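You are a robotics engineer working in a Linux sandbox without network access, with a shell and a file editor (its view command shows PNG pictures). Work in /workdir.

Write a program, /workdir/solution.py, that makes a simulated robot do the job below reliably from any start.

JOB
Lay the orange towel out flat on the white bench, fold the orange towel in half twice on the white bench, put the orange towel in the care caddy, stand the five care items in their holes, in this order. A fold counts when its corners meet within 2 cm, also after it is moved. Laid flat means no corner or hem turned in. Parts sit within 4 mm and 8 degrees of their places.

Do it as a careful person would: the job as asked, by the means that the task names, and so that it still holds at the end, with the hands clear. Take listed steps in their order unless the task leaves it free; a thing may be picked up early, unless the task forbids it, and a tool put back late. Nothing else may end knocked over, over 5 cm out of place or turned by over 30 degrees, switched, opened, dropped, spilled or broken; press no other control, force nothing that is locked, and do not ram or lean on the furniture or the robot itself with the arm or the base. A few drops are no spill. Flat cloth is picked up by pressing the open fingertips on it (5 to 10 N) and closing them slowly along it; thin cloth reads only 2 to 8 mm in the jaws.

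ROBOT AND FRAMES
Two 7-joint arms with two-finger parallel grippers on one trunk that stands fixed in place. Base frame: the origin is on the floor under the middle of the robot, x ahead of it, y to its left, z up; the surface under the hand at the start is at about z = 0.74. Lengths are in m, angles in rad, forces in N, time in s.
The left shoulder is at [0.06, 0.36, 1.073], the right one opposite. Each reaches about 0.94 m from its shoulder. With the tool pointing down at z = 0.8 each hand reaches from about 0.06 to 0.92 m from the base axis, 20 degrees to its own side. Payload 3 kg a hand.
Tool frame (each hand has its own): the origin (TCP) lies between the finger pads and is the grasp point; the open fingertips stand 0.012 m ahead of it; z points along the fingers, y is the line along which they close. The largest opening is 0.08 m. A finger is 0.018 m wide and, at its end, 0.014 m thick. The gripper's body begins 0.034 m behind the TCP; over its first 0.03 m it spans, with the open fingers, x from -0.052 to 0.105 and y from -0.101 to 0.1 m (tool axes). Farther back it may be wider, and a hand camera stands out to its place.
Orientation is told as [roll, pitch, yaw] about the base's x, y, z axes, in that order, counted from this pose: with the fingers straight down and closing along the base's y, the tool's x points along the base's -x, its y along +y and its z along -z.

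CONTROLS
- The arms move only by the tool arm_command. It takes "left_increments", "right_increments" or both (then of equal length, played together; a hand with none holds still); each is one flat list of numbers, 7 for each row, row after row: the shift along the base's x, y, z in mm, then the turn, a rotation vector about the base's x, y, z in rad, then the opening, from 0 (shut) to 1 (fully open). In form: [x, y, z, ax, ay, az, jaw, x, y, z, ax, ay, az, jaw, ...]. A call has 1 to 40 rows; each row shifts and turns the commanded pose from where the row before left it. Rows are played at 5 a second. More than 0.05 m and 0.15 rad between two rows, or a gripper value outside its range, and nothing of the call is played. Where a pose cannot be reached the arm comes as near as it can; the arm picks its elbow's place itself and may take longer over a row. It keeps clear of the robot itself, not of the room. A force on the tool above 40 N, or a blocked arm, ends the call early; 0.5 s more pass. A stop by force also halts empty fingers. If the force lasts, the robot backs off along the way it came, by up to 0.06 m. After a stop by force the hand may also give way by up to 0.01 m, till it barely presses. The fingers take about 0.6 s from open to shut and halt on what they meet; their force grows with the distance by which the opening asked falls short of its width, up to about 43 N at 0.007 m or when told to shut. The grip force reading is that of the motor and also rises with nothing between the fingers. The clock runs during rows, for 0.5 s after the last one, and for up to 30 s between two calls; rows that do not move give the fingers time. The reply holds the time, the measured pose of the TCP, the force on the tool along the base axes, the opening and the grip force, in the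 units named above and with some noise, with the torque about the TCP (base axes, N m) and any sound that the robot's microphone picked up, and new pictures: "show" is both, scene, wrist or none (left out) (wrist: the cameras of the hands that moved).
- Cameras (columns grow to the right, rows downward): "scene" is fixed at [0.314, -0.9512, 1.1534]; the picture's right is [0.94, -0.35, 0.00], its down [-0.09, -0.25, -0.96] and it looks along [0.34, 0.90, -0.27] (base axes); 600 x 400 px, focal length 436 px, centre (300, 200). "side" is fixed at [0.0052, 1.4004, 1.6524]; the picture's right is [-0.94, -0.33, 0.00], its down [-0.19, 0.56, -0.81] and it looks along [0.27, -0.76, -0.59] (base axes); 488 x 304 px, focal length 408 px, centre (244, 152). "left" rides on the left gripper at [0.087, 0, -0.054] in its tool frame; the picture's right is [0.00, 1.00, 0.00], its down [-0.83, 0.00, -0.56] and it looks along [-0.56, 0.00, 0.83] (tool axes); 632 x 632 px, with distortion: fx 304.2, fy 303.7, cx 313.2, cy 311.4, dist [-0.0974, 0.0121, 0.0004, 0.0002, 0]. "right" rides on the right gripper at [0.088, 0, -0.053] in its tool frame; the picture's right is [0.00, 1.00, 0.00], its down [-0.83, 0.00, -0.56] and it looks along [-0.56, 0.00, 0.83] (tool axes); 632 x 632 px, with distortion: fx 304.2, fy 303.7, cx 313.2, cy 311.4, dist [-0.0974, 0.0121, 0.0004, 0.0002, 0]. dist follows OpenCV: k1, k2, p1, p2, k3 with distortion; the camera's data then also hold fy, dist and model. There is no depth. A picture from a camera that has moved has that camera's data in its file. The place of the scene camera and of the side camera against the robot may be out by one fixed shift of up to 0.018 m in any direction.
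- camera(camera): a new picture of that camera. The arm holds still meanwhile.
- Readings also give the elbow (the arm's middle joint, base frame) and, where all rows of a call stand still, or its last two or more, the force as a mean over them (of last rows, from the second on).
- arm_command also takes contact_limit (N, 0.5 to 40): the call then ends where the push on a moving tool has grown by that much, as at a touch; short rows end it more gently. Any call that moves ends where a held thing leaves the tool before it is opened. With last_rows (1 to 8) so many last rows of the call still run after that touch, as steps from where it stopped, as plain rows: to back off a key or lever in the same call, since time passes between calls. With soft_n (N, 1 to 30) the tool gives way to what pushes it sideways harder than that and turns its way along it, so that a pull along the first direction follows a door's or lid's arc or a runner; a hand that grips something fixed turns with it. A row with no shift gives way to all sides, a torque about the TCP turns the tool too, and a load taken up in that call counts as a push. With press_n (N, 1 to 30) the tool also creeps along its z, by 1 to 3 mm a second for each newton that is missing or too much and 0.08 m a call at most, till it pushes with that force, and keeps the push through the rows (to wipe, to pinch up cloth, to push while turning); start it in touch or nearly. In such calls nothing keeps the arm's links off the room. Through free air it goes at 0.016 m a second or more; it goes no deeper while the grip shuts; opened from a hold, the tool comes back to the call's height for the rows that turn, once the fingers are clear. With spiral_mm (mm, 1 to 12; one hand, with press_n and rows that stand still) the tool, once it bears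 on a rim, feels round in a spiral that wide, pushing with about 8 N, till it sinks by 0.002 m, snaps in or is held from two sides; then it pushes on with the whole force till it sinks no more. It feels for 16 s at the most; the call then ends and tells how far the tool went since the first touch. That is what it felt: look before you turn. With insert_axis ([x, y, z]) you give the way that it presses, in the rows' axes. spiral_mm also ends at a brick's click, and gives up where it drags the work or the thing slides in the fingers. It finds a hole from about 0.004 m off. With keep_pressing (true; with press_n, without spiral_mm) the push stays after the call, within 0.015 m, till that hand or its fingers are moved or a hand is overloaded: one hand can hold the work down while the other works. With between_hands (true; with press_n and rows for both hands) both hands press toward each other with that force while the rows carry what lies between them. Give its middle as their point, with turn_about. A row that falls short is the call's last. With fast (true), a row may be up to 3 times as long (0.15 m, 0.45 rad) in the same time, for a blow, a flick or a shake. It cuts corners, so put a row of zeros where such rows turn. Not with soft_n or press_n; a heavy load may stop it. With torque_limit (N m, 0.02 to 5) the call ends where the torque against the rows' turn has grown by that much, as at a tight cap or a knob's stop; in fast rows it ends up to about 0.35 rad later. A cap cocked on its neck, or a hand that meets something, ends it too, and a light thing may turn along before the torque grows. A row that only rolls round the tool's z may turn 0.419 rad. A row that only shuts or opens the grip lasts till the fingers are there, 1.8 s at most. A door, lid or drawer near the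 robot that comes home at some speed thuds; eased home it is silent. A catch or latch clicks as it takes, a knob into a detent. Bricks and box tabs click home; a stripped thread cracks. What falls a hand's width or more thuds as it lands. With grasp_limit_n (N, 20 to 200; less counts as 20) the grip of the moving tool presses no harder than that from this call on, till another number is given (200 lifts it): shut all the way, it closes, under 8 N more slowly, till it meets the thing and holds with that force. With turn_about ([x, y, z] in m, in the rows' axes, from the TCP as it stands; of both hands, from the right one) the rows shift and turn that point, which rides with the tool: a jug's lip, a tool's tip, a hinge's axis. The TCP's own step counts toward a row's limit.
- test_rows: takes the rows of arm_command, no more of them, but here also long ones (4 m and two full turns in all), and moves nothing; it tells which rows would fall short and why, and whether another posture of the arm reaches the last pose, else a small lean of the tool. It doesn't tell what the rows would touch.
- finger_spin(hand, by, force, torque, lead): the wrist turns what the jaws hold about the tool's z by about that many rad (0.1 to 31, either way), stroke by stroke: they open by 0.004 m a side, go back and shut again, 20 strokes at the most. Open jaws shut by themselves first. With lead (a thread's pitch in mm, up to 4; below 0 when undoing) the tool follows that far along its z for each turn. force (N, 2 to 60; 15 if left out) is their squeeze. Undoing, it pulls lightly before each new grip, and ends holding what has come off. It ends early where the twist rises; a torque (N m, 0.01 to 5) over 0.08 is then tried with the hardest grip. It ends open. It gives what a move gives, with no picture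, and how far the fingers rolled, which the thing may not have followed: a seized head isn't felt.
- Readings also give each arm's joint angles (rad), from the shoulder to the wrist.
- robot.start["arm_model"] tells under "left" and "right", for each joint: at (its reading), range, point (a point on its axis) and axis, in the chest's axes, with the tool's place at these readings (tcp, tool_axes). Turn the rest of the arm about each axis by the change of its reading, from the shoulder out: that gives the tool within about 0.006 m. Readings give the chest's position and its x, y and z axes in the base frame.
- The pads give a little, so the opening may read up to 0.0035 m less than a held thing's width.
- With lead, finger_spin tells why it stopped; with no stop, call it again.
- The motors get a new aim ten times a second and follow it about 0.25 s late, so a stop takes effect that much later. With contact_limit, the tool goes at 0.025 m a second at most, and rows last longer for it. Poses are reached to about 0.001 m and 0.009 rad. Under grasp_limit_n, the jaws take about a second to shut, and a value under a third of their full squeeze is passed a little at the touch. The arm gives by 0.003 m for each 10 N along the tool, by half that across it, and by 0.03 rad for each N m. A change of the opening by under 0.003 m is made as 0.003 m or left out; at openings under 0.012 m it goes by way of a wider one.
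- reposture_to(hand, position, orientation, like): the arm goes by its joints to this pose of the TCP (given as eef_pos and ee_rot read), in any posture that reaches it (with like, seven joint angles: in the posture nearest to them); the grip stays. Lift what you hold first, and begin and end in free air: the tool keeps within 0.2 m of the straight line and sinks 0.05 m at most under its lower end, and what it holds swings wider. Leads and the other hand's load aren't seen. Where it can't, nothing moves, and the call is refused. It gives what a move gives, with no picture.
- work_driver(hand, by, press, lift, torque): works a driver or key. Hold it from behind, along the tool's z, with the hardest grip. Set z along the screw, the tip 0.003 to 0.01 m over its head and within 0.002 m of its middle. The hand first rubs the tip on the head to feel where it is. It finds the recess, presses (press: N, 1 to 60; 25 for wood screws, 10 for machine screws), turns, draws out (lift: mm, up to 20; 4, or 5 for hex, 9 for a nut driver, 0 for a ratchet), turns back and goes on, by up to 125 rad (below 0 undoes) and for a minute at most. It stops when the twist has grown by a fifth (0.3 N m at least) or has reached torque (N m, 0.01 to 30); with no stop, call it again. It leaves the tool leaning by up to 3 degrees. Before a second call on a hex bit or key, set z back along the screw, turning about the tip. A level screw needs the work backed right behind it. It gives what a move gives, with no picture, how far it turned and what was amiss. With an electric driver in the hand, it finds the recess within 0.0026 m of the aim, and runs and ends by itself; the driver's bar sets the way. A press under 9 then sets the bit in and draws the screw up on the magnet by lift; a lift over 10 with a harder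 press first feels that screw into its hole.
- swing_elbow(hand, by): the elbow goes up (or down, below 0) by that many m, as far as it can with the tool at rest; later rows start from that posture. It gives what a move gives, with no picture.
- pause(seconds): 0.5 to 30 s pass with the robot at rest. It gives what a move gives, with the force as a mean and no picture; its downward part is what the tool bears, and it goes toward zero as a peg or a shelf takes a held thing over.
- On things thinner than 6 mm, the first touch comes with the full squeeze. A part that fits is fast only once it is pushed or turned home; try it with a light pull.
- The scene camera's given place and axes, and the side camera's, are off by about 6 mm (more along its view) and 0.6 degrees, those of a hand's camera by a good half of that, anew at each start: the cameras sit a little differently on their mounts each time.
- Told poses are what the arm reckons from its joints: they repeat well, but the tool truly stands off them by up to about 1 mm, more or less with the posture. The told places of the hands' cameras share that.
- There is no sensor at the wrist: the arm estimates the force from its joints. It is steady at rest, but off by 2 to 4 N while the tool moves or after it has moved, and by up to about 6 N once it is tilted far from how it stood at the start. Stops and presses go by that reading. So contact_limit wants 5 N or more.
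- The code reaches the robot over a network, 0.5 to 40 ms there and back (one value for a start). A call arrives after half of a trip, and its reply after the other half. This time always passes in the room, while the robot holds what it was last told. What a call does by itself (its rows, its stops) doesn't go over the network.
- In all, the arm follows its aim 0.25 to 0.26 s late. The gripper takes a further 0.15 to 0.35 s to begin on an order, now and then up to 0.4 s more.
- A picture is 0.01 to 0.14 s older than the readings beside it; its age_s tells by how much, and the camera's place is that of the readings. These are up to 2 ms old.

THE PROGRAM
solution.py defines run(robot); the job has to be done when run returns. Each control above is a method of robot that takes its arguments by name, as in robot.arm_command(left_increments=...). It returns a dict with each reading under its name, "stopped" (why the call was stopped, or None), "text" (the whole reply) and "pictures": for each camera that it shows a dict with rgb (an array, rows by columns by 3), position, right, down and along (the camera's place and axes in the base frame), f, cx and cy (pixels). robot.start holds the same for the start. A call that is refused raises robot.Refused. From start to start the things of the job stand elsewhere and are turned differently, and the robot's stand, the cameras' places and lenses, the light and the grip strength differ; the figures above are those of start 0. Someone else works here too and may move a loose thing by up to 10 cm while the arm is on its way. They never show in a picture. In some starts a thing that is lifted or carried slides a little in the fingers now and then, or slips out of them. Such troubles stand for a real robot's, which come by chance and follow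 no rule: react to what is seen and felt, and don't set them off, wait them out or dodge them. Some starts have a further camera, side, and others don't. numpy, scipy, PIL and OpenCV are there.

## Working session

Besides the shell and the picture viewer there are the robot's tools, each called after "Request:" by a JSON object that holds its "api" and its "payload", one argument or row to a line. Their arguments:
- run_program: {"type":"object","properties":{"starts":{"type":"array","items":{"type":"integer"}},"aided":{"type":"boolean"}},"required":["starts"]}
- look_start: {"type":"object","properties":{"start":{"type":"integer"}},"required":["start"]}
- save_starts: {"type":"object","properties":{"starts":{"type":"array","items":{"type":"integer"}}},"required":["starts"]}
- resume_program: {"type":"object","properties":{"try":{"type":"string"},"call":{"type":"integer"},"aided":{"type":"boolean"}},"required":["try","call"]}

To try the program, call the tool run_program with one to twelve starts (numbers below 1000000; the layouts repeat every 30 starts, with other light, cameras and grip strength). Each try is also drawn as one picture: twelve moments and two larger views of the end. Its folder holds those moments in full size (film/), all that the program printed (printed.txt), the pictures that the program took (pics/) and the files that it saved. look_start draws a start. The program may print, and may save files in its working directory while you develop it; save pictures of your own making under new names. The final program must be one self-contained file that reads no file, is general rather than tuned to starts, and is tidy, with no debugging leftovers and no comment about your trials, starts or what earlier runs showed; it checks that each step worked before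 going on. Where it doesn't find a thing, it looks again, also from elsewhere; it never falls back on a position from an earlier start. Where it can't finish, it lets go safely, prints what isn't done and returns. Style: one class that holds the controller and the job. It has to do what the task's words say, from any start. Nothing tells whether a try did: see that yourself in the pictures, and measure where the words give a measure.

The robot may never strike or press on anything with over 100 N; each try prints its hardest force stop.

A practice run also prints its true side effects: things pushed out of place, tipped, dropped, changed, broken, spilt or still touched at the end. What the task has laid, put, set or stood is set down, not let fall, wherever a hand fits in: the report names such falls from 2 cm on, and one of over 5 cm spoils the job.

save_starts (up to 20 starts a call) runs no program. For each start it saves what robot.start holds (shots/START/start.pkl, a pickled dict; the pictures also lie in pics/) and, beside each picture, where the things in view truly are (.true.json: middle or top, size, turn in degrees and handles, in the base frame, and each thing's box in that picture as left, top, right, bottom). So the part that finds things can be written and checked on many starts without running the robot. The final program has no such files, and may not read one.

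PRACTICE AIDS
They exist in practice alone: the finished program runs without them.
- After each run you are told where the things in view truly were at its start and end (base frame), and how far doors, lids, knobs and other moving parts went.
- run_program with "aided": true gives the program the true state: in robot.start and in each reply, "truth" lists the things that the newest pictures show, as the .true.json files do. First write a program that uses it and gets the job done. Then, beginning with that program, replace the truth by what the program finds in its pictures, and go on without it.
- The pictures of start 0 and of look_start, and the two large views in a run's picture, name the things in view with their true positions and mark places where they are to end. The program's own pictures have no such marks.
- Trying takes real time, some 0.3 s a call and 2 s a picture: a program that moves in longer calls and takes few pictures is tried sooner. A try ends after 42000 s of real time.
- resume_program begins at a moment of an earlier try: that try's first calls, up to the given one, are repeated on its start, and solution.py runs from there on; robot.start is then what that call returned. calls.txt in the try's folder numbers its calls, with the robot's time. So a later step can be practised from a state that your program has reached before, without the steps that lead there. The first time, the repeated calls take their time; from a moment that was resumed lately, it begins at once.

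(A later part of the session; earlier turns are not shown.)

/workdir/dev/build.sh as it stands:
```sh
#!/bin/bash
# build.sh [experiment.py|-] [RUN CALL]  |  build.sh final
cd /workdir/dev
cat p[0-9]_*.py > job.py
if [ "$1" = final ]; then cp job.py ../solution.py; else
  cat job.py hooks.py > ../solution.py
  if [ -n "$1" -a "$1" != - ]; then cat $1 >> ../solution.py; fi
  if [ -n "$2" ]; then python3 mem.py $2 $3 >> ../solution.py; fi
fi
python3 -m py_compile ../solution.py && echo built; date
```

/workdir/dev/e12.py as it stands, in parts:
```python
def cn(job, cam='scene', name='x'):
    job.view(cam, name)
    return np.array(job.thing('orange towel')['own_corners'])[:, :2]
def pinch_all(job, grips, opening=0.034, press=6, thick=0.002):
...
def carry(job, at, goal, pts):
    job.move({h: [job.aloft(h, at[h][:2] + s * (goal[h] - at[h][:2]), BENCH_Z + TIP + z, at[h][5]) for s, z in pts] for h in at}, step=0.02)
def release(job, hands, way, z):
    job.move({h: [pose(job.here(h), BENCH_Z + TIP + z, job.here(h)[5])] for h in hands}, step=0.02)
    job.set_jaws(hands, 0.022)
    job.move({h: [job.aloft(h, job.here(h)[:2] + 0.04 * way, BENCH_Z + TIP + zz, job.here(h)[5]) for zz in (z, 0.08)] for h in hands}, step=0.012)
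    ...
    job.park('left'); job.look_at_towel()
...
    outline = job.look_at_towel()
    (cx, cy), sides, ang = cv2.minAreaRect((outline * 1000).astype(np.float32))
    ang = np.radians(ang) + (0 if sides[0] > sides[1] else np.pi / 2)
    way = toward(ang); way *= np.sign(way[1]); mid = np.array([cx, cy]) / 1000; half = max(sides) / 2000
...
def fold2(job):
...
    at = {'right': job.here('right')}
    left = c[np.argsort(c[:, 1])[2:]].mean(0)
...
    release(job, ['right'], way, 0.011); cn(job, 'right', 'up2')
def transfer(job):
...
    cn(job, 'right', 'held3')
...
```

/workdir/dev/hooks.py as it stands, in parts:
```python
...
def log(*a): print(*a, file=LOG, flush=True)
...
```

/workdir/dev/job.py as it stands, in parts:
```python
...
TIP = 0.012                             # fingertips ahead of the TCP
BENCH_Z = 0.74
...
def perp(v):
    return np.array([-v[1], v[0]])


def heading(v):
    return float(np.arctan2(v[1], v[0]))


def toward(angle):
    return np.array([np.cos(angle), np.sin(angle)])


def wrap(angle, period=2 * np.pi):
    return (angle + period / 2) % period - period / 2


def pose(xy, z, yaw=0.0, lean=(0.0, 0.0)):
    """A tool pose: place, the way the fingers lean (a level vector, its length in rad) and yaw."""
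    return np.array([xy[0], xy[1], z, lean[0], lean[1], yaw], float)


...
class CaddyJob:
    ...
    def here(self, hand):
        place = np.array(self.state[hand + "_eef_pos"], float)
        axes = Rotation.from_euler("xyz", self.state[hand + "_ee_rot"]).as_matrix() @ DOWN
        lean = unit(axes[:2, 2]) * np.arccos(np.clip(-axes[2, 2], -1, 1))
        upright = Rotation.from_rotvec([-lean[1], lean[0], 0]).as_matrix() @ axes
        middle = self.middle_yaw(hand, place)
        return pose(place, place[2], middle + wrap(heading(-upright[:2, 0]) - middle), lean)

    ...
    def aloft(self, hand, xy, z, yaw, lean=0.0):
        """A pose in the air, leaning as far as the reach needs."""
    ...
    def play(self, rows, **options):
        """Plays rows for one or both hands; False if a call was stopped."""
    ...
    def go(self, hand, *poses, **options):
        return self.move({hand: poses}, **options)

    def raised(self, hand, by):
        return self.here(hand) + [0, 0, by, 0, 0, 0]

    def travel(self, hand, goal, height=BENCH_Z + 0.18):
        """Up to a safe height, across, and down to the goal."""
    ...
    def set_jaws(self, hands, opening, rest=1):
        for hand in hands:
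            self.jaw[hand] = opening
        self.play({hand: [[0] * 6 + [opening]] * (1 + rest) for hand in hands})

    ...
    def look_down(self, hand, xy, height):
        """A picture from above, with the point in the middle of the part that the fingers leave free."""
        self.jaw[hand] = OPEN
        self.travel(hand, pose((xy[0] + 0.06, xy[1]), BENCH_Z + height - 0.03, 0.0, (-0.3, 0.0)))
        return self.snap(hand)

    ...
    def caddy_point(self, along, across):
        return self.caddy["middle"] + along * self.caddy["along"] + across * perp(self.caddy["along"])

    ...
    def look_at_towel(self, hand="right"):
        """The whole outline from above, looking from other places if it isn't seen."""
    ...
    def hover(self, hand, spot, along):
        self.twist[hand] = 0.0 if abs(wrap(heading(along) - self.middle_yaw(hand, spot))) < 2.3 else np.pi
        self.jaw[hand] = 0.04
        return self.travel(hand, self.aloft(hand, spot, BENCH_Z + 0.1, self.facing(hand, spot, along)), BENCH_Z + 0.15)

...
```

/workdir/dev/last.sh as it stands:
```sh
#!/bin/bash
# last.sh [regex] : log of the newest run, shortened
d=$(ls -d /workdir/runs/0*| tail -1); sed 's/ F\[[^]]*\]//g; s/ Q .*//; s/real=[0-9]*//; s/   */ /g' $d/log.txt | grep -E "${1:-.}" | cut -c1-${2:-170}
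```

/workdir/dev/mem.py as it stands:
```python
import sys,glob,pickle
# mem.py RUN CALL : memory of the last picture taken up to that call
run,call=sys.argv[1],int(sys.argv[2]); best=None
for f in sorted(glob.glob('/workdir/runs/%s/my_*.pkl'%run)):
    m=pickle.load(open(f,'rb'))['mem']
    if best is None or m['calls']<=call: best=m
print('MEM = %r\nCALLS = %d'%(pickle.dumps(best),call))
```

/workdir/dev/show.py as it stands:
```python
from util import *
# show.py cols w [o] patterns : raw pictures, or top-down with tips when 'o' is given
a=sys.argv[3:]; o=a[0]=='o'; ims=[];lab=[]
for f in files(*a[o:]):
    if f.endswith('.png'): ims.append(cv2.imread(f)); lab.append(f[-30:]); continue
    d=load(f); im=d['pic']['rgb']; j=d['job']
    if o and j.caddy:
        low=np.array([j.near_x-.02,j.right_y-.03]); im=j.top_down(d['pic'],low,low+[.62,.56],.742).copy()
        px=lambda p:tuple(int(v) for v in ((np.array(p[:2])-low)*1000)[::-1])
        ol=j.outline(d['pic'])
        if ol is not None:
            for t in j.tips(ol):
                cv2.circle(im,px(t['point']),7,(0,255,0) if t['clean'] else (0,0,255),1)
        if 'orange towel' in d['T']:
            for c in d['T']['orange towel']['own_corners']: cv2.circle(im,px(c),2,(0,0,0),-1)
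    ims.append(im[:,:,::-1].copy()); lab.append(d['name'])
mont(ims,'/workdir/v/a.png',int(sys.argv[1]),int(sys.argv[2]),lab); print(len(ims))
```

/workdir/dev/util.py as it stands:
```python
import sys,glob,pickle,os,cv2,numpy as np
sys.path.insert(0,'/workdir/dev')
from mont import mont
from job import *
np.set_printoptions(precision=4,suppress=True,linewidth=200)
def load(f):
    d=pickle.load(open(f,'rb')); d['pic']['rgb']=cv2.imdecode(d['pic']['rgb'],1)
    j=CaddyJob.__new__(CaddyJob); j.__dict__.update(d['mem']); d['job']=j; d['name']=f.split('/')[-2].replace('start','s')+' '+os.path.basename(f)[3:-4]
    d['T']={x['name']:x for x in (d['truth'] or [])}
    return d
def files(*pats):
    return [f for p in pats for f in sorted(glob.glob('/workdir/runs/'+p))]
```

View /workdir/v/a.png

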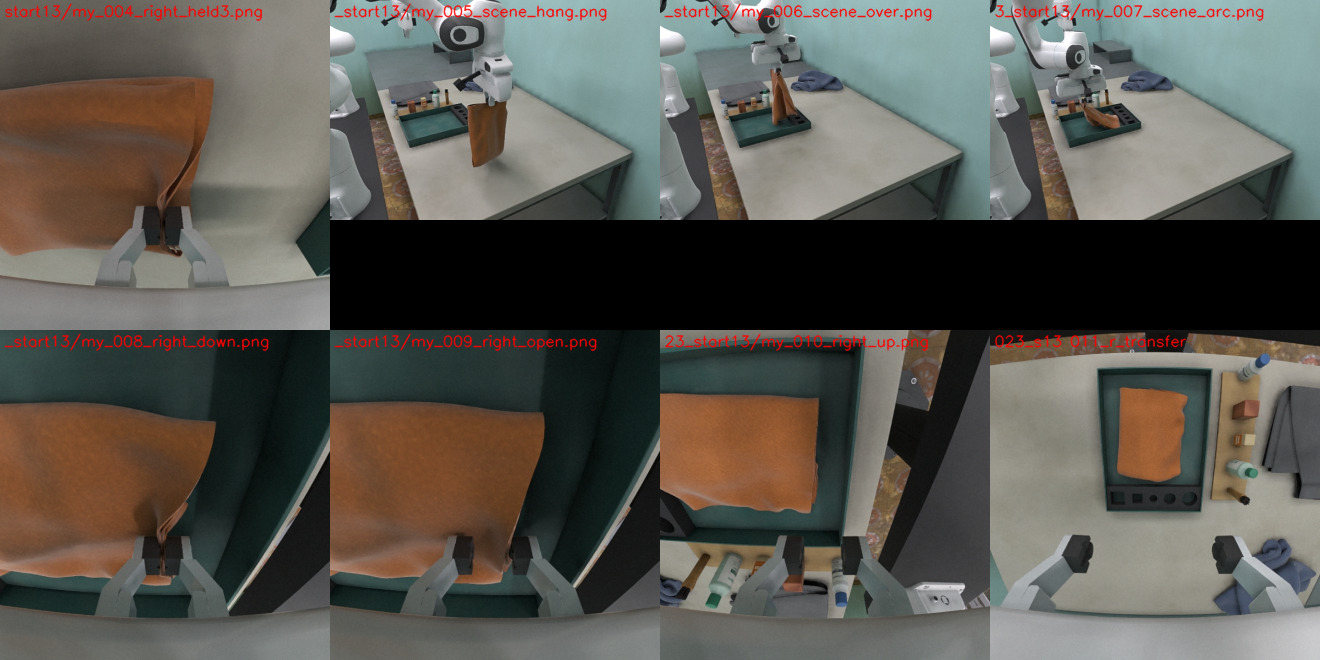

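```bash
cd /workdir/dev; python3 - <<'E'
s=open('e12.py').read()
a=s.index('def fold2'); s=s[:a]+'''def rect(job):
    outline = job.look_at_towel()
    (cx, cy), sides, ang = cv2.minAreaRect((outline * 1000).astype(np.float32))
    ang = np.radians(ang) + (0 if sides[0] > sides[1] else np.pi / 2)
    way = toward(ang); way *= np.sign(way[1]); mid = np.array([cx, cy]) / 1000; half = max(sides) / 2000
    log('rect', mid, sides, way)
    return mid, half, way
def fold2(job):
    mid, half, way = rect(job)
    end = mid - (half - 0.004) * way
    pull = end[1] - (job.right_y - 0.032)
    spot = end + 0.05 * way
    job.hover('right', spot, -perp(way)); yaw = job.here('right')[5]
    job.jaw['right'] = 0.03
    job.go('right', pose(spot, BENCH_Z + TIP + 0.014, yaw), step=0.02)
    n = int(np.ceil(pull / 0.008))
    job.play({'right': [[0] * 6 + [0.03]] * 4 + [[*(-1000 * pull / n * way), 0, 0, 0, 0, 0.03]] * n}, press_n=6)
    job.go('right', job.raised('right', 0.06)); cn(job, 'right', 'dragged')
    end = end - pull * way
    tilt = 1.1; job.jaw['right'] = 0.045
    grip = end + 0.012 * way
    job.go('right', pose(end - 0.05 * way, 0.83, yaw, tilt * way), pose(end - 0.04 * way, 0.75, yaw, tilt * way), step=0.03)
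    job.go('right', pose(grip, 0.748, yaw, tilt * way), step=0.01, contact_limit=10); cn(job, 'right', 'around'); cn(job, 'scene', 'around')
    job.set_jaws(['right'], 0.0); cn(job, 'right', 'shut')
    job.go('right', pose(grip - 0.02 * way, 0.79, yaw), pose(grip - 0.045 * way, 0.79, yaw), step=0.015)
    c = cn(job, 'right', 'upright')
    at = {'right': job.here('right')}
    left = c[np.argsort(c[:, 1])[2:]].mean(0)
    goal = {'right': left - 0.022 * way - 0.07 * -perp(way)}
    carry(job, at, goal, [(0.15, 0.08), (0.5, 0.15), (0.8, 0.09), (0.86, 0.06), (1, 0.016)])
    release(job, ['right'], way, 0.011); cn(job, 'right', 'up2')
def transfer(job):
    mid, half, way = rect(job)
    spot = mid - (half - 0.035) * way
    job.twist['right'] = 0; job.jaw['right'] = 0.05
    yaw = heading(perp(way)) % (2 * np.pi)
    job.travel('right', pose(spot, 0.84, yaw))
    pinch_all(job, {'right': (spot, way)}, thick=0.006, opening=0.05, press=7)
    cn(job, 'right', 'held3')
    a = -job.caddy['along']; yaw2 = yaw + wrap(heading(a) - heading(-way))
    job.go('right', pose(spot - 0.02 * way, 0.86, yaw), pose(spot + 0.05 * way, 0.93, yaw), pose(spot + 0.08 * way, 1.0, yaw), step=0.02)
    cn(job, 'scene', 'hang')
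    P = lambda s, z: job.aloft('right', job.caddy_point(s, 0), z, yaw2)
    job.go('right', P(0.19, 1.0), P(0.19, 0.945), step=0.02, rest=3)
    job.go('right', P(0.08, 0.92), P(0.0, 0.86), step=0.015); cn(job, 'scene', 'rack')
    job.go('right', P(-0.075, 0.81), P(-0.1, 0.80), P(-0.095, 0.77), step=0.015); cn(job, 'right', 'down')
    job.set_jaws(['right'], 0.024); cn(job, 'right', 'open')
    job.go('right', job.here('right') + np.r_[0.025 * a, 0, 0, 0, 0], job.here('right') + np.r_[0.025 * a, 0.1, 0, 0, 0], step=0.012); cn(job, 'right', 'up')
    job.look_down('right', job.caddy['middle'], 0.35)
def experiment(job):
    fold2(job); transfer(job)
'''
open('e12.py','w').write(s)
E
./build.sh e12.py 020_start13 92
```

```text
built
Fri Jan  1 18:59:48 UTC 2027
```

Request:
{"api": "resume_program", "payload": {
  "try": "020_start13",
  "call": 92,
  "aided": true
}}

```text
start 13: the program ran to its end; ended at 277 s after 41 calls; force stops 0; side effects: none; picture: runs/024_start13/film.png
truly, at the start (base frame, m): orange towel middle [0.525, -0.383, 0.76], its own corners [[0.595, -0.49, 0.743], [0.531, -0.451, 0.741], [0.456, -0.201, 0.741], [0.512, -0.395, 0.741]], 28% lying open; white bench top [0.64, -0.021, 0.74], turned 90.0 degrees; care caddy top [0.415, -0.046, 0.744], turned 90.0 degrees; green solution bottle middle [0.492, 0.149, 0.794], turned -90.0 degrees; mini whitener bottle middle [0.285, 0.151, 0.788], turned 26.0 degrees; round dauber brush middle [0.552, 0.149, 0.79], turned -90.0 degrees; suede eraser middle [0.428, 0.149, 0.779], turned -90.0 degrees; cedar block middle [0.366, 0.149, 0.775], turned -90.0 degrees; stock board middle [0.43, 0.149, 0.744], turned -90.0 degrees; care caddy middle [0.445, -0.046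, 0.758], turned -90.0 degrees; folded grey shorts middle [0.436, 0.379, 0.764], turned -89.0 degrees; blue work shorts middle [0.862, 0.333, 0.768], its own corners (two of the hem, then the upper outer ends) [[0.907, 0.286, 0.741], [0.894, 0.394, 0.741], [0.912, 0.384, 0.764], [0.95, 0.332, 0.743]], the middle of its top edge [0.869, 0.423, 0.776], 24% lying open; folded black shorts middle [0.428, 0.376, 0.748], turned -91.0 degrees
truly, at the end (base frame, m): orange towel middle [0.409, -0.037, 0.749], its own corners [[0.523, -0.091, 0.747], [0.522, -0.106, 0.745], [0.487, -0.114, 0.745], [0.497, -0.079, 0.751]], 28% lying open; white bench top [0.64, -0.021, 0.74], turned 90.0 degrees; care caddy top [0.415, -0.046, 0.744], turned 90.0 degrees; green solution bottle middle [0.492, 0.149, 0.794], turned -90.0 degrees; mini whitener bottle middle [0.285, 0.151, 0.788], turned 26.0 degrees; round dauber brush middle [0.552, 0.149, 0.79], turned -90.0 degrees; suede eraser middle [0.428, 0.149, 0.779], turned -90.0 degrees; cedar block middle [0.366, 0.149, 0.775], turned -90.0 degrees; care caddy middle [0.445, -0.046, 0.758], turned -90.0 degrees; folded grey shorts middle [0.436, 0.379, 0.764], turned -89.0 degrees; folded black shorts middle [0.428, 0.376, 0.748], turned -91.0 degrees; stock board middle [0.43, 0.149, 0.744], turned -90.0 degrees
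```

```bash
cd /workdir/dev; ./last.sh "VIEW|PIC|press|TEXT|rect|Error|g[1-4][0-9]" 130; d=$(ls -d ../runs/0*| tail -1); python3 show.py 5 300 "$(basename $d)/my_00[2-9]*" "$(basename $d)/my_01*"
```

```text
 PIC 1 #94 right rect ([[0.582, -0.2, 0.743], [0.59, -0.199, 0.741], [0.601, -0.593, 0.753], [0.579, -0.594, 0.746]], 0.52)
rect [ 0.518 -0.394] (154.21200561523438, 406.4004821777344) [-0.03 1. ]
 #97 t=213.8 r[ 0.525 -0.585 0.755 0.004 -0.002 0.035] w0.0297 g0 {'press_n': 6}
 VIEW 2 #99 right dragged ([[0.582, -0.239, 0.743], [0.59, -0.238, 0.741], [0.603, -0.633, 0.752], [0.582, -0.634, 0.74]], 0.51)
 VIEW 3 #102 right around ([[0.582, -0.239, 0.743], [0.59, -0.238, 0.741], [0.603, -0.633, 0.752], [0.582, -0.634, 0.74]], 0.51)
 VIEW 4 #103 scene around ([[0.582, -0.239, 0.743], [0.59, -0.238, 0.741], [0.603, -0.633, 0.752], [0.582, -0.634, 0.74]], 0.51)
 #104 t=221.6 r[ 0.526 -0.622 0.75 -0.028 1.107 0.023] w0.0030 g34 
 VIEW 5 #105 right shut ([[0.582, -0.239, 0.743], [0.59, -0.238, 0.741], [0.605, -0.631, 0.752], [0.582, -0.631, 0.749]], 0.52)
 #106 t=224.1 r[ 0.526 -0.669 0.787 0.001 -0.014 0.021] w0.0027 g34 
 VIEW 6 #107 right upright ([[0.584, -0.308, 0.743], [0.592, -0.308, 0.741], [0.606, -0.674, 0.79], [0.582, -0.675, 0.792]], 0.5)
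 #108 t=229.3 r[ 0.518 -0.333 0.768 -0.005 0.002 0.021] w0.0027 g34 
 #109 t=230.0 r[ 0.518 -0.333 0.765 0.003 -0.002 0.021] w0.0027 g34 
 VIEW 7 #112 right up2 ([[0.584, -0.303, 0.743], [0.592, -0.302, 0.741], [0.597, -0.306, 0.741], [0.574, -0.299, 0.745]], 0.26)
 PIC 8 #114 right rect ([[0.584, -0.303, 0.743], [0.592, -0.302, 0.741], [0.597, -0.306, 0.741], [0.574, -0.299, 0.745]], 0.26)
rect [ 0.521 -0.397] (159.0511016845703, 198.1472930908203) [-0.01 1. ]
 #117 t=246.6 r[ 0.521 -0.462 0.759 0. 0.199 3.149] w0.0087 g6 {'press_n': 7}
 #119 t=253.9 r[ 0.521 -0.462 0.77 -0.005 0.002 3.152] w0.0036 g27 
 VIEW 9 #120 right held3 ([[0.571, -0.296, 0.743], [0.578, -0.295, 0.741], [0.588, -0.314, 0.741], [0.558, -0.31, 0.744]], 0.25)
 #121 t=257.2 r[ 0.52 -0.381 1. -0. 0.002 3.15 ] w0.0036 g27 
 VIEW 10 #122 scene hang ([[0.564, -0.383, 0.783], [0.571, -0.391, 0.783], [0.583, -0.362, 0.826], [0.551, -0.374, 0.811]], 0.07)
 #123 t=262.9 r[ 0.634 -0.047 0.945 -0.004 -0.003 1.568] w0.0036 g27 
 #124 t=266.4 r[ 0.444 -0.044 0.86 -0.002 -0.002 1.569] w0.0036 g26 
 VIEW 11 #125 scene rack ([[0.545, -0.099, 0.786], [0.55, -0.112, 0.775], [0.531, -0.115, 0.747], [0.535, -0.083, 0.769]], 0.16)
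 #126 t=269.3 r[ 0.349 -0.046 0.77 0.004 0.005 1.578] w0.0036 g27 
 VIEW 12 #127 right down ([[0.523, -0.092, 0.747], [0.522, -0.106, 0.745], [0.487, -0.114, 0.745], [0.497, -0.079, 0.751]], 0.26)
 VIEW 13 #129 right open ([[0.523, -0.091, 0.747], [0.522, -0.106, 0.745], [0.487, -0.114, 0.745], [0.497, -0.079, 0.751]], 0.26)
 VIEW 14 #131 right up ([[0.523, -0.091, 0.747], [0.522, -0.106, 0.745], [0.487, -0.114, 0.745], [0.497, -0.079, 0.751]], 0.28)
 PIC 15 #133 right transfer ([[0.523, -0.091, 0.747], [0.522, -0.106, 0.745], [0.487, -0.114, 0.745], [0.497, -0.079, 0.751]], 0.2
14
```

View /workdir/v/a.png

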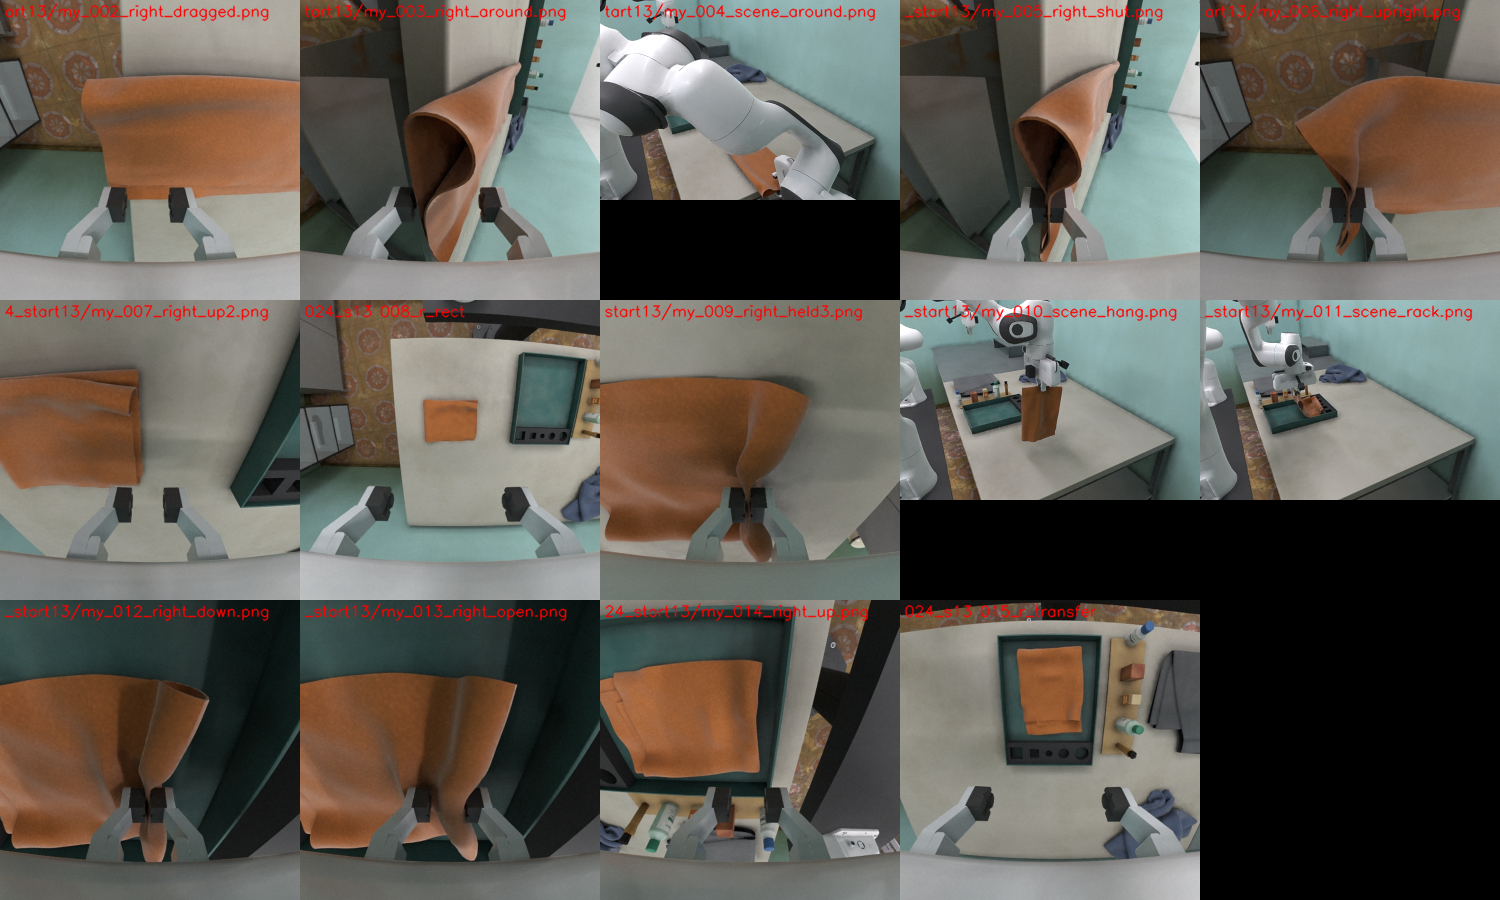

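```bash
cd /workdir/dev; python3 - <<'E'
s=open('e12.py').read()
a=s.index('def transfer'); s=s[:a]+'''def transfer(job):
    mid, half, way = rect(job)
    spot = mid + 0.01 * way
    job.jaw['right'] = 0.07
    yaw = heading(-perp(way))
    job.travel('right', pose(spot, 0.84, yaw))
    job.go('right', pose(spot, BENCH_Z + TIP + 0.018, yaw), step=0.02)
    turn = np.pi - yaw; n = 24
    job.play({'right': [[0] * 6 + [0.07]] * 4 + [[0, 0, 0, 0, 0, turn / n, 0.07]] * n}, press_n=6); cn(job, 'right', 'turned')
    end = spot - np.array([0, half - 0.014]); pull = end[1] - (job.right_y - 0.032)
    n = int(np.ceil(pull / 0.008))
    job.play({'right': [[0, -1000 * pull / n, 0, 0, 0, 0, 0.07]] * n}, press_n=6)
    job.go('right', job.raised('right', 0.06)); cn(job, 'right', 'dragged')
    way = np.array([0, 1.0]); yaw = 0.0
    end = end - pull * way
    tilt = 1.1; job.jaw['right'] = 0.05
    grip = end + 0.012 * way
    job.go('right', pose(end - 0.02 * way, 0.85, yaw), pose(end - 0.05 * way, 0.83, yaw, tilt * way), pose(end - 0.04 * way, 0.752, yaw, tilt * way), step=0.03)
    job.go('right', pose(grip, 0.75, yaw, tilt * way), step=0.01, contact_limit=10); cn(job, 'right', 'around')
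    job.set_jaws(['right'], 0.0)
    job.go('right', pose(grip, 0.8, yaw, 0.7 * way), pose(grip + 0.04 * way, 0.9, yaw, 0.2 * way), pose(grip + 0.12 * way, 1.0, yaw), step=0.02)
    cn(job, 'scene', 'hang')
    a = -job.caddy['along']; yaw2 = heading(perp(-a))
    p0 = job.caddy_point(0.075, 0); R = 0.178
    job.go('right', pose(p0 + 0.01 * a, 1.0, yaw2), step=0.02, rest=5)
    job.go('right', *[pose(p0 + R * np.sin(t) * a, 0.758 + R * np.cos(t), yaw2) for t in (0.15, 0.5, 0.8)], step=0.015); cn(job, 'scene', 'arc')
    job.go('right', *[pose(p0 + R * np.sin(t) * a, 0.758 + R * np.cos(t), yaw2) for t in (1.1, 1.3, 1.5)], step=0.015); cn(job, 'right', 'down')
    job.set_jaws(['right'], 0.024); cn(job, 'right', 'open')
    job.go('right', job.here('right') + np.r_[0.025 * a, 0, 0, 0, 0], job.here('right') + np.r_[0.025 * a, 0.1, 0, 0, 0], step=0.012); cn(job, 'right', 'up')
    job.look_down('right', job.caddy['middle'], 0.35)
def experiment(job):
    fold2(job); transfer(job)
'''
for k in ("; cn(job, 'right', 'dragged')\n    end = end - pull * way\n    tilt = 1.1; job.jaw['right'] = 0.045",):
    s=s.replace(k,k.replace("; cn(job, 'right', 'dragged')",""))
s=s.replace("; cn(job, 'right', 'around'); cn(job, 'scene', 'around')","").replace("; cn(job, 'right', 'shut')","").replace("; cn(job, 'right', 'up2')","")
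open('e12.py','w').write(s)
E
./build.sh e12.py 020_start13 92
```

```text
built
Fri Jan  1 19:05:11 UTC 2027
```

Request:
{"api": "resume_program", "payload": {
  "try": "020_start13",
  "call": 92,
  "aided": true
}}

```text
start 13: the program ran to its end; ended at 289 s after 41 calls; force stops 0; side effects: none; picture: runs/025_start13/film.png
truly, at the start (base frame, m): orange towel middle [0.525, -0.383, 0.76], its own corners [[0.595, -0.49, 0.743], [0.531, -0.451, 0.741], [0.456, -0.201, 0.741], [0.512, -0.395, 0.741]], 28% lying open; white bench top [0.64, -0.021, 0.74], turned 90.0 degrees; care caddy top [0.415, -0.046, 0.744], turned 90.0 degrees; green solution bottle middle [0.492, 0.149, 0.794], turned -90.0 degrees; mini whitener bottle middle [0.285, 0.151, 0.788], turned 26.0 degrees; round dauber brush middle [0.552, 0.149, 0.79], turned -90.0 degrees; suede eraser middle [0.428, 0.149, 0.779], turned -90.0 degrees; cedar block middle [0.366, 0.149, 0.775], turned -90.0 degrees; stock board middle [0.43, 0.149, 0.744], turned -90.0 degrees; care caddy middle [0.445, -0.046, 0.758], turned -90.0 degrees; folded grey shorts middle [0.436, 0.379, 0.764], turned -89.0 degrees; blue work shorts middle [0.862, 0.333, 0.768], its own corners (two of the hem, then the upper outer ends) [[0.907, 0.286, 0.741], [0.894, 0.394, 0.741], [0.912, 0.384, 0.764], [0.95, 0.332, 0.743]], the middle of its top edge [0.869, 0.423, 0.776], 24% lying open; folded black shorts middle [0.428, 0.376, 0.748], turned -91.0 degrees
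truly, at the end (base frame, m): orange towel middle [0.381, -0.038, 0.751], its own corners [[0.3, -0.116, 0.75], [0.326, -0.127, 0.753], [0.294, -0.133, 0.749], [0.292, -0.108, 0.755]], 26% lying open; white bench top [0.64, -0.021, 0.74], turned 90.0 degrees; care caddy top [0.415, -0.046, 0.744], turned 90.0 degrees; green solution bottle middle [0.492, 0.149, 0.794], turned -90.0 degrees; mini whitener bottle middle [0.285, 0.151, 0.788], turned 26.0 degrees; round dauber brush middle [0.552, 0.149, 0.79], turned -90.0 degrees; suede eraser middle [0.428, 0.149, 0.779], turned -90.0 degrees; cedar block middle [0.366, 0.149, 0.775], turned -90.0 degrees; care caddy middle [0.445, -0.046, 0.758], turned -90.0 degrees; folded grey shorts middle [0.436, 0.379, 0.764], turned -89.0 degrees; folded black shorts middle [0.428, 0.376, 0.748], turned -91.0 degrees; stock board middle [0.43, 0.149, 0.744], turned -90.0 degrees
```

```bash
cd /workdir/dev; ./last.sh "VIEW|PIC|press|TEXT|rect|Error" 130 | tail -16; d=$(ls -d ../runs/0*| tail -1); python3 show.py 5 300 "$(basename $d)/my_00[3-9]*" "$(basename $d)/my_01*"
```

```text
rect [ 0.518 -0.394] (154.21200561523438, 406.4004821777344) [-0.03 1. ]
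 #97 t=213.8 r[ 0.525 -0.584 0.755 0.004 -0.002 0.035] w0.0297 g0 {'press_n': 6}
 VIEW 2 #103 right upright ([[0.586, -0.309, 0.743], [0.594, -0.308, 0.741], [0.605, -0.669, 0.796], [0.582, -0.67, 0.796]], 0.5)
 PIC 3 #109 right rect ([[0.586, -0.301, 0.743], [0.593, -0.3, 0.741], [0.6, -0.301, 0.741], [0.576, -0.296, 0.745]], 0.26)
rect [ 0.522 -0.394] (158.0, 199.999755859375) [0. 1.]
 #112 t=247.0 r[ 0.523 -0.384 0.756 0. 0. 3.148] w0.0699 g0 {'press_n': 6}
 VIEW 4 #113 right turned ([[0.441, -0.449, 0.743], [0.434, -0.449, 0.741], [0.427, -0.446, 0.741], [0.45, -0.457, 0.744]], 0.27)
 #114 t=251.8 r[ 0.523 -0.549 0.756 0. 0. 3.152] w0.0699 g0 {'press_n': 6}
 VIEW 5 #116 right dragged ([[0.443, -0.614, 0.741], [0.435, -0.613, 0.74], [0.428, -0.611, 0.743], [0.451, -0.622, 0.744]], 0.27)
 VIEW 6 #119 right around ([[0.443, -0.614, 0.741], [0.435, -0.613, 0.74], [0.428, -0.611, 0.743], [0.451, -0.622, 0.744]], 0.27)
 VIEW 7 #122 scene hang ([[0.443, -0.514, 0.985], [0.515, -0.548, 0.944], [0.429, -0.505, 0.983], [0.452, -0.499, 0.994]], 0.08)
 VIEW 8 #125 scene arc ([[0.394, -0.123, 0.871], [0.434, -0.061, 0.827], [0.393, -0.139, 0.868], [0.386, -0.117, 0.878]], 0.14)
 VIEW 9 #127 right down ([[0.358, -0.114, 0.775], [0.397, -0.081, 0.752], [0.308, -0.133, 0.764], [0.333, -0.102, 0.78]], 0.22)
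 VIEW 10 #129 right open ([[0.369, -0.113, 0.773], [0.398, -0.099, 0.755], [0.298, -0.133, 0.756], [0.305, -0.103, 0.773]], 0.24)
 VIEW 11 #131 right up ([[0.3, -0.116, 0.75], [0.326, -0.127, 0.753], [0.294, -0.133, 0.749], [0.292, -0.108, 0.755]], 0.26)
 PIC 12 #133 right transfer ([[0.3, -0.116, 0.75], [0.326, -0.127, 0.753], [0.294, -0.133, 0.749], [0.292, -0.108, 0.755]], 0.26)
10
```

View /workdir/v/a.png

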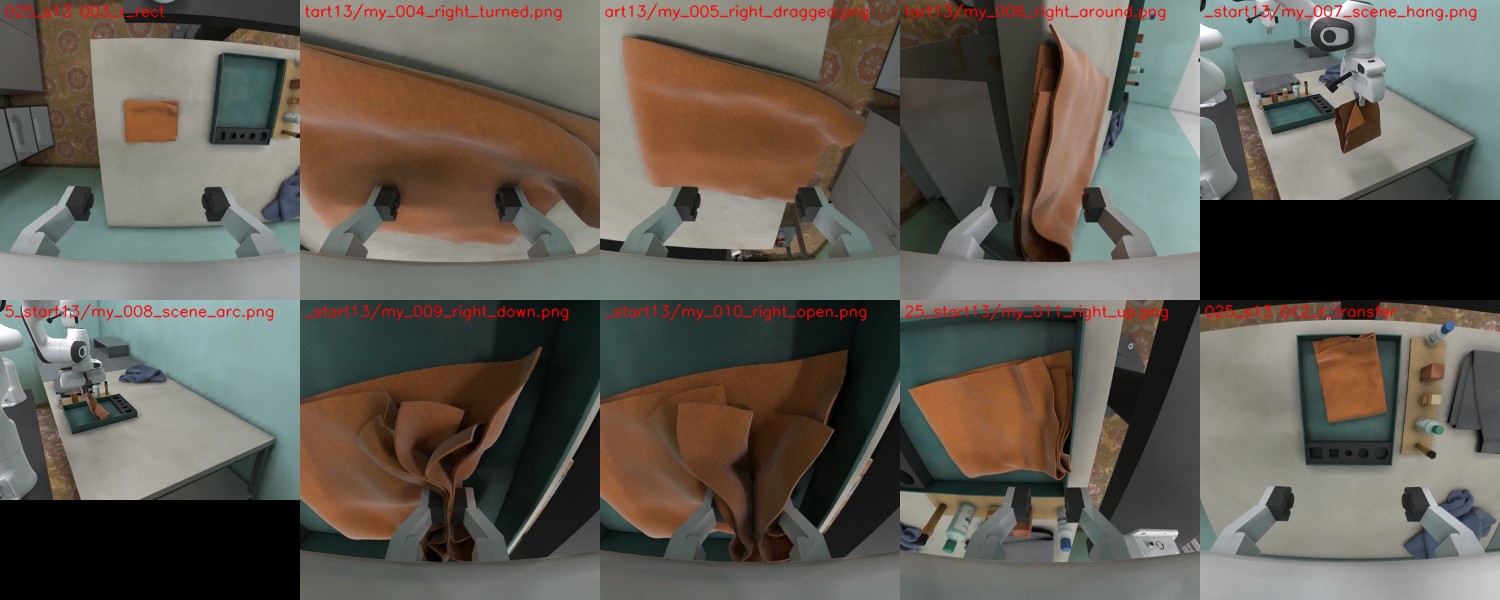

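```bash
cd /workdir/dev; python3 - <<'E'
s=open('e12.py').read()
a=s.index('def transfer'); s=s[:a]+'''def transfer(job):
    mid, half, way = rect(job)
    end = mid - (half - 0.002) * way
    spot = end + 0.065 * way
    job.jaw['right'] = 0.04
    yaw = heading(-perp(way))
    job.travel('right', pose(spot, 0.84, yaw))
    job.go('right', pose(spot, BENCH_Z + TIP + 0.018, yaw), step=0.02)
    pull = end[1] - (job.right_y - 0.032)
    n = int(np.ceil(pull / 0.008))
    job.play({'right': [[0] * 6 + [0.04]] * 4 + [[0, -1000 * pull / n, 0, 0, 0, 0, 0.04]] * n}, press_n=6)
    job.go('right', job.raised('right', 0.06)); cn(job, 'right', 'dragged')
    end = end - [0, pull]
    tilt = 1.1; job.jaw['right'] = 0.05
    grip = end + 0.014 * way
    job.go('right', pose(end - 0.05 * way, 0.83, yaw, tilt * way), pose(end - 0.04 * way, 0.752, yaw, tilt * way), step=0.03)
    job.go('right', pose(grip, 0.75, yaw, tilt * way), step=0.01, contact_limit=10); cn(job, 'right', 'around')
    job.set_jaws(['right'], 0.0)
    job.go('right', pose(grip, 0.8, yaw, 0.7 * way), pose(grip + 0.04 * way, 0.9, yaw, 0.2 * way), pose(grip + 0.12 * way, 1.0, yaw), step=0.02)
    cn(job, 'scene', 'hang')
    a = -job.caddy['along']; yaw2 = heading(perp(-a))
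    P = lambda s, z: job.aloft('right', job.caddy_point(s, 0), z, yaw2)
    job.go('right', P(0.19, 1.0), P(0.19, 0.945), step=0.02, rest=3); cn(job, 'scene', 'beyond')
    job.go('right', P(0.08, 0.92), P(0.0, 0.86), step=0.015); cn(job, 'scene', 'rack')
    job.go('right', P(-0.075, 0.81), P(-0.1, 0.80), P(-0.095, 0.77), step=0.015); cn(job, 'right', 'down')
    job.set_jaws(['right'], 0.024); cn(job, 'right', 'open')
    job.go('right', job.here('right') + np.r_[0.025 * a, 0, 0, 0, 0], job.here('right') + np.r_[0.025 * a, 0.1, 0, 0, 0], step=0.012); cn(job, 'right', 'up')
    job.look_down('right', job.caddy['middle'], 0.35)
def experiment(job):
    fold2(job); transfer(job)
'''
open('e12.py','w').write(s)
E
./build.sh e12.py 020_start13 92
```

```text
built
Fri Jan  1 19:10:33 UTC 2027
```

Request:
{"api": "resume_program", "payload": {
  "try": "020_start13",
  "call": 92,
  "aided": true
}}

```text
start 13: the program ran to its end; ended at 279 s after 40 calls; force stops 0; side effects: none; picture: runs/026_start13/film.png
truly, at the start (base frame, m): orange towel middle [0.525, -0.383, 0.76], its own corners [[0.595, -0.49, 0.743], [0.531, -0.451, 0.741], [0.456, -0.201, 0.741], [0.512, -0.395, 0.741]], 28% lying open; white bench top [0.64, -0.021, 0.74], turned 90.0 degrees; care caddy top [0.415, -0.046, 0.744], turned 90.0 degrees; green solution bottle middle [0.492, 0.149, 0.794], turned -90.0 degrees; mini whitener bottle middle [0.285, 0.151, 0.788], turned 26.0 degrees; round dauber brush middle [0.552, 0.149, 0.79], turned -90.0 degrees; suede eraser middle [0.428, 0.149, 0.779], turned -90.0 degrees; cedar block middle [0.366, 0.149, 0.775], turned -90.0 degrees; stock board middle [0.43, 0.149, 0.744], turned -90.0 degrees; care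 caddy middle [0.445, -0.046, 0.758], turned -90.0 degrees; folded grey shorts middle [0.436, 0.379, 0.764], turned -89.0 degrees; blue work shorts middle [0.862, 0.333, 0.768], its own corners (two of the hem, then the upper outer ends) [[0.907, 0.286, 0.741], [0.894, 0.394, 0.741], [0.912, 0.384, 0.764], [0.95, 0.332, 0.743]], the middle of its top edge [0.869, 0.423, 0.776], 24% lying open; folded black shorts middle [0.428, 0.376, 0.748], turned -91.0 degrees
truly, at the end (base frame, m): orange towel middle [0.403, -0.043, 0.749], its own corners [[0.498, 0.022, 0.748], [0.495, 0.033, 0.749], [0.486, 0.043, 0.751], [0.496, 0.014, 0.747]], 27% lying open; white bench top [0.64, -0.021, 0.74], turned 90.0 degrees; care caddy top [0.415, -0.046, 0.744], turned 90.0 degrees; green solution bottle middle [0.492, 0.149, 0.794], turned -90.0 degrees; mini whitener bottle middle [0.285, 0.151, 0.788], turned 26.0 degrees; round dauber brush middle [0.552, 0.149, 0.79], turned -90.0 degrees; suede eraser middle [0.428, 0.149, 0.779], turned -90.0 degrees; cedar block middle [0.366, 0.149, 0.775], turned -90.0 degrees; care caddy middle [0.445, -0.046, 0.758], turned -90.0 degrees; folded grey shorts middle [0.436, 0.379, 0.764], turned -89.0 degrees; folded black shorts middle [0.428, 0.376, 0.748], turned -91.0 degrees; stock board middle [0.43, 0.149, 0.744], turned -90.0 degrees
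```

```bash
cd /workdir/dev; ./last.sh "VIEW|PIC|TEXT|rect|Error" 130 | tail -12; d=$(ls -d ../runs/0*| tail -1); python3 show.py 5 260 "$(basename $d)/my_00[4-9]*" "$(basename $d)/my_01*"
```

```text
 VIEW 2 #103 right upright ([[0.585, -0.308, 0.743], [0.592, -0.307, 0.741], [0.608, -0.672, 0.792], [0.583, -0.674, 0.794]], 0.49
 PIC 3 #109 right rect ([[0.584, -0.3, 0.743], [0.592, -0.299, 0.741], [0.601, -0.303, 0.741], [0.578, -0.298, 0.744]], 0.26)
rect [ 0.52 -0.395] (159.00242614746094, 197.9077911376953) [-0.001 1. ]
 VIEW 4 #114 right dragged ([[0.586, -0.436, 0.743], [0.593, -0.435, 0.741], [0.603, -0.439, 0.741], [0.579, -0.434, 0.744]], 0.28
 VIEW 5 #117 right around ([[0.586, -0.436, 0.743], [0.593, -0.435, 0.741], [0.603, -0.439, 0.741], [0.579, -0.434, 0.744]], 0.28)
 VIEW 6 #120 scene hang ([[0.579, -0.483, 0.81], [0.59, -0.493, 0.812], [0.599, -0.474, 0.818], [0.573, -0.478, 0.811]], 0.06)
 VIEW 7 #122 scene beyond ([[0.629, 0.014, 0.756], [0.64, 0.024, 0.759], [0.621, 0.033, 0.764], [0.618, 0.007, 0.757]], 0.07)
 VIEW 8 #124 scene rack ([[0.539, 0.021, 0.764], [0.537, 0.033, 0.761], [0.535, 0.042, 0.752], [0.539, 0.013, 0.76]], 0.15)
 VIEW 9 #126 right down ([[0.498, 0.022, 0.748], [0.495, 0.033, 0.749], [0.486, 0.043, 0.751], [0.496, 0.014, 0.747]], 0.24)
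 VIEW 10 #128 right open ([[0.498, 0.022, 0.748], [0.495, 0.033, 0.749], [0.486, 0.043, 0.751], [0.496, 0.014, 0.747]], 0.25)
 VIEW 11 #130 right up ([[0.498, 0.022, 0.748], [0.495, 0.033, 0.749], [0.486, 0.043, 0.751], [0.496, 0.014, 0.747]], 0.27)
 PIC 12 #132 right transfer ([[0.498, 0.022, 0.748], [0.495, 0.033, 0.749], [0.486, 0.043, 0.751], [0.496, 0.014, 0.747]], 0.27)
9
```

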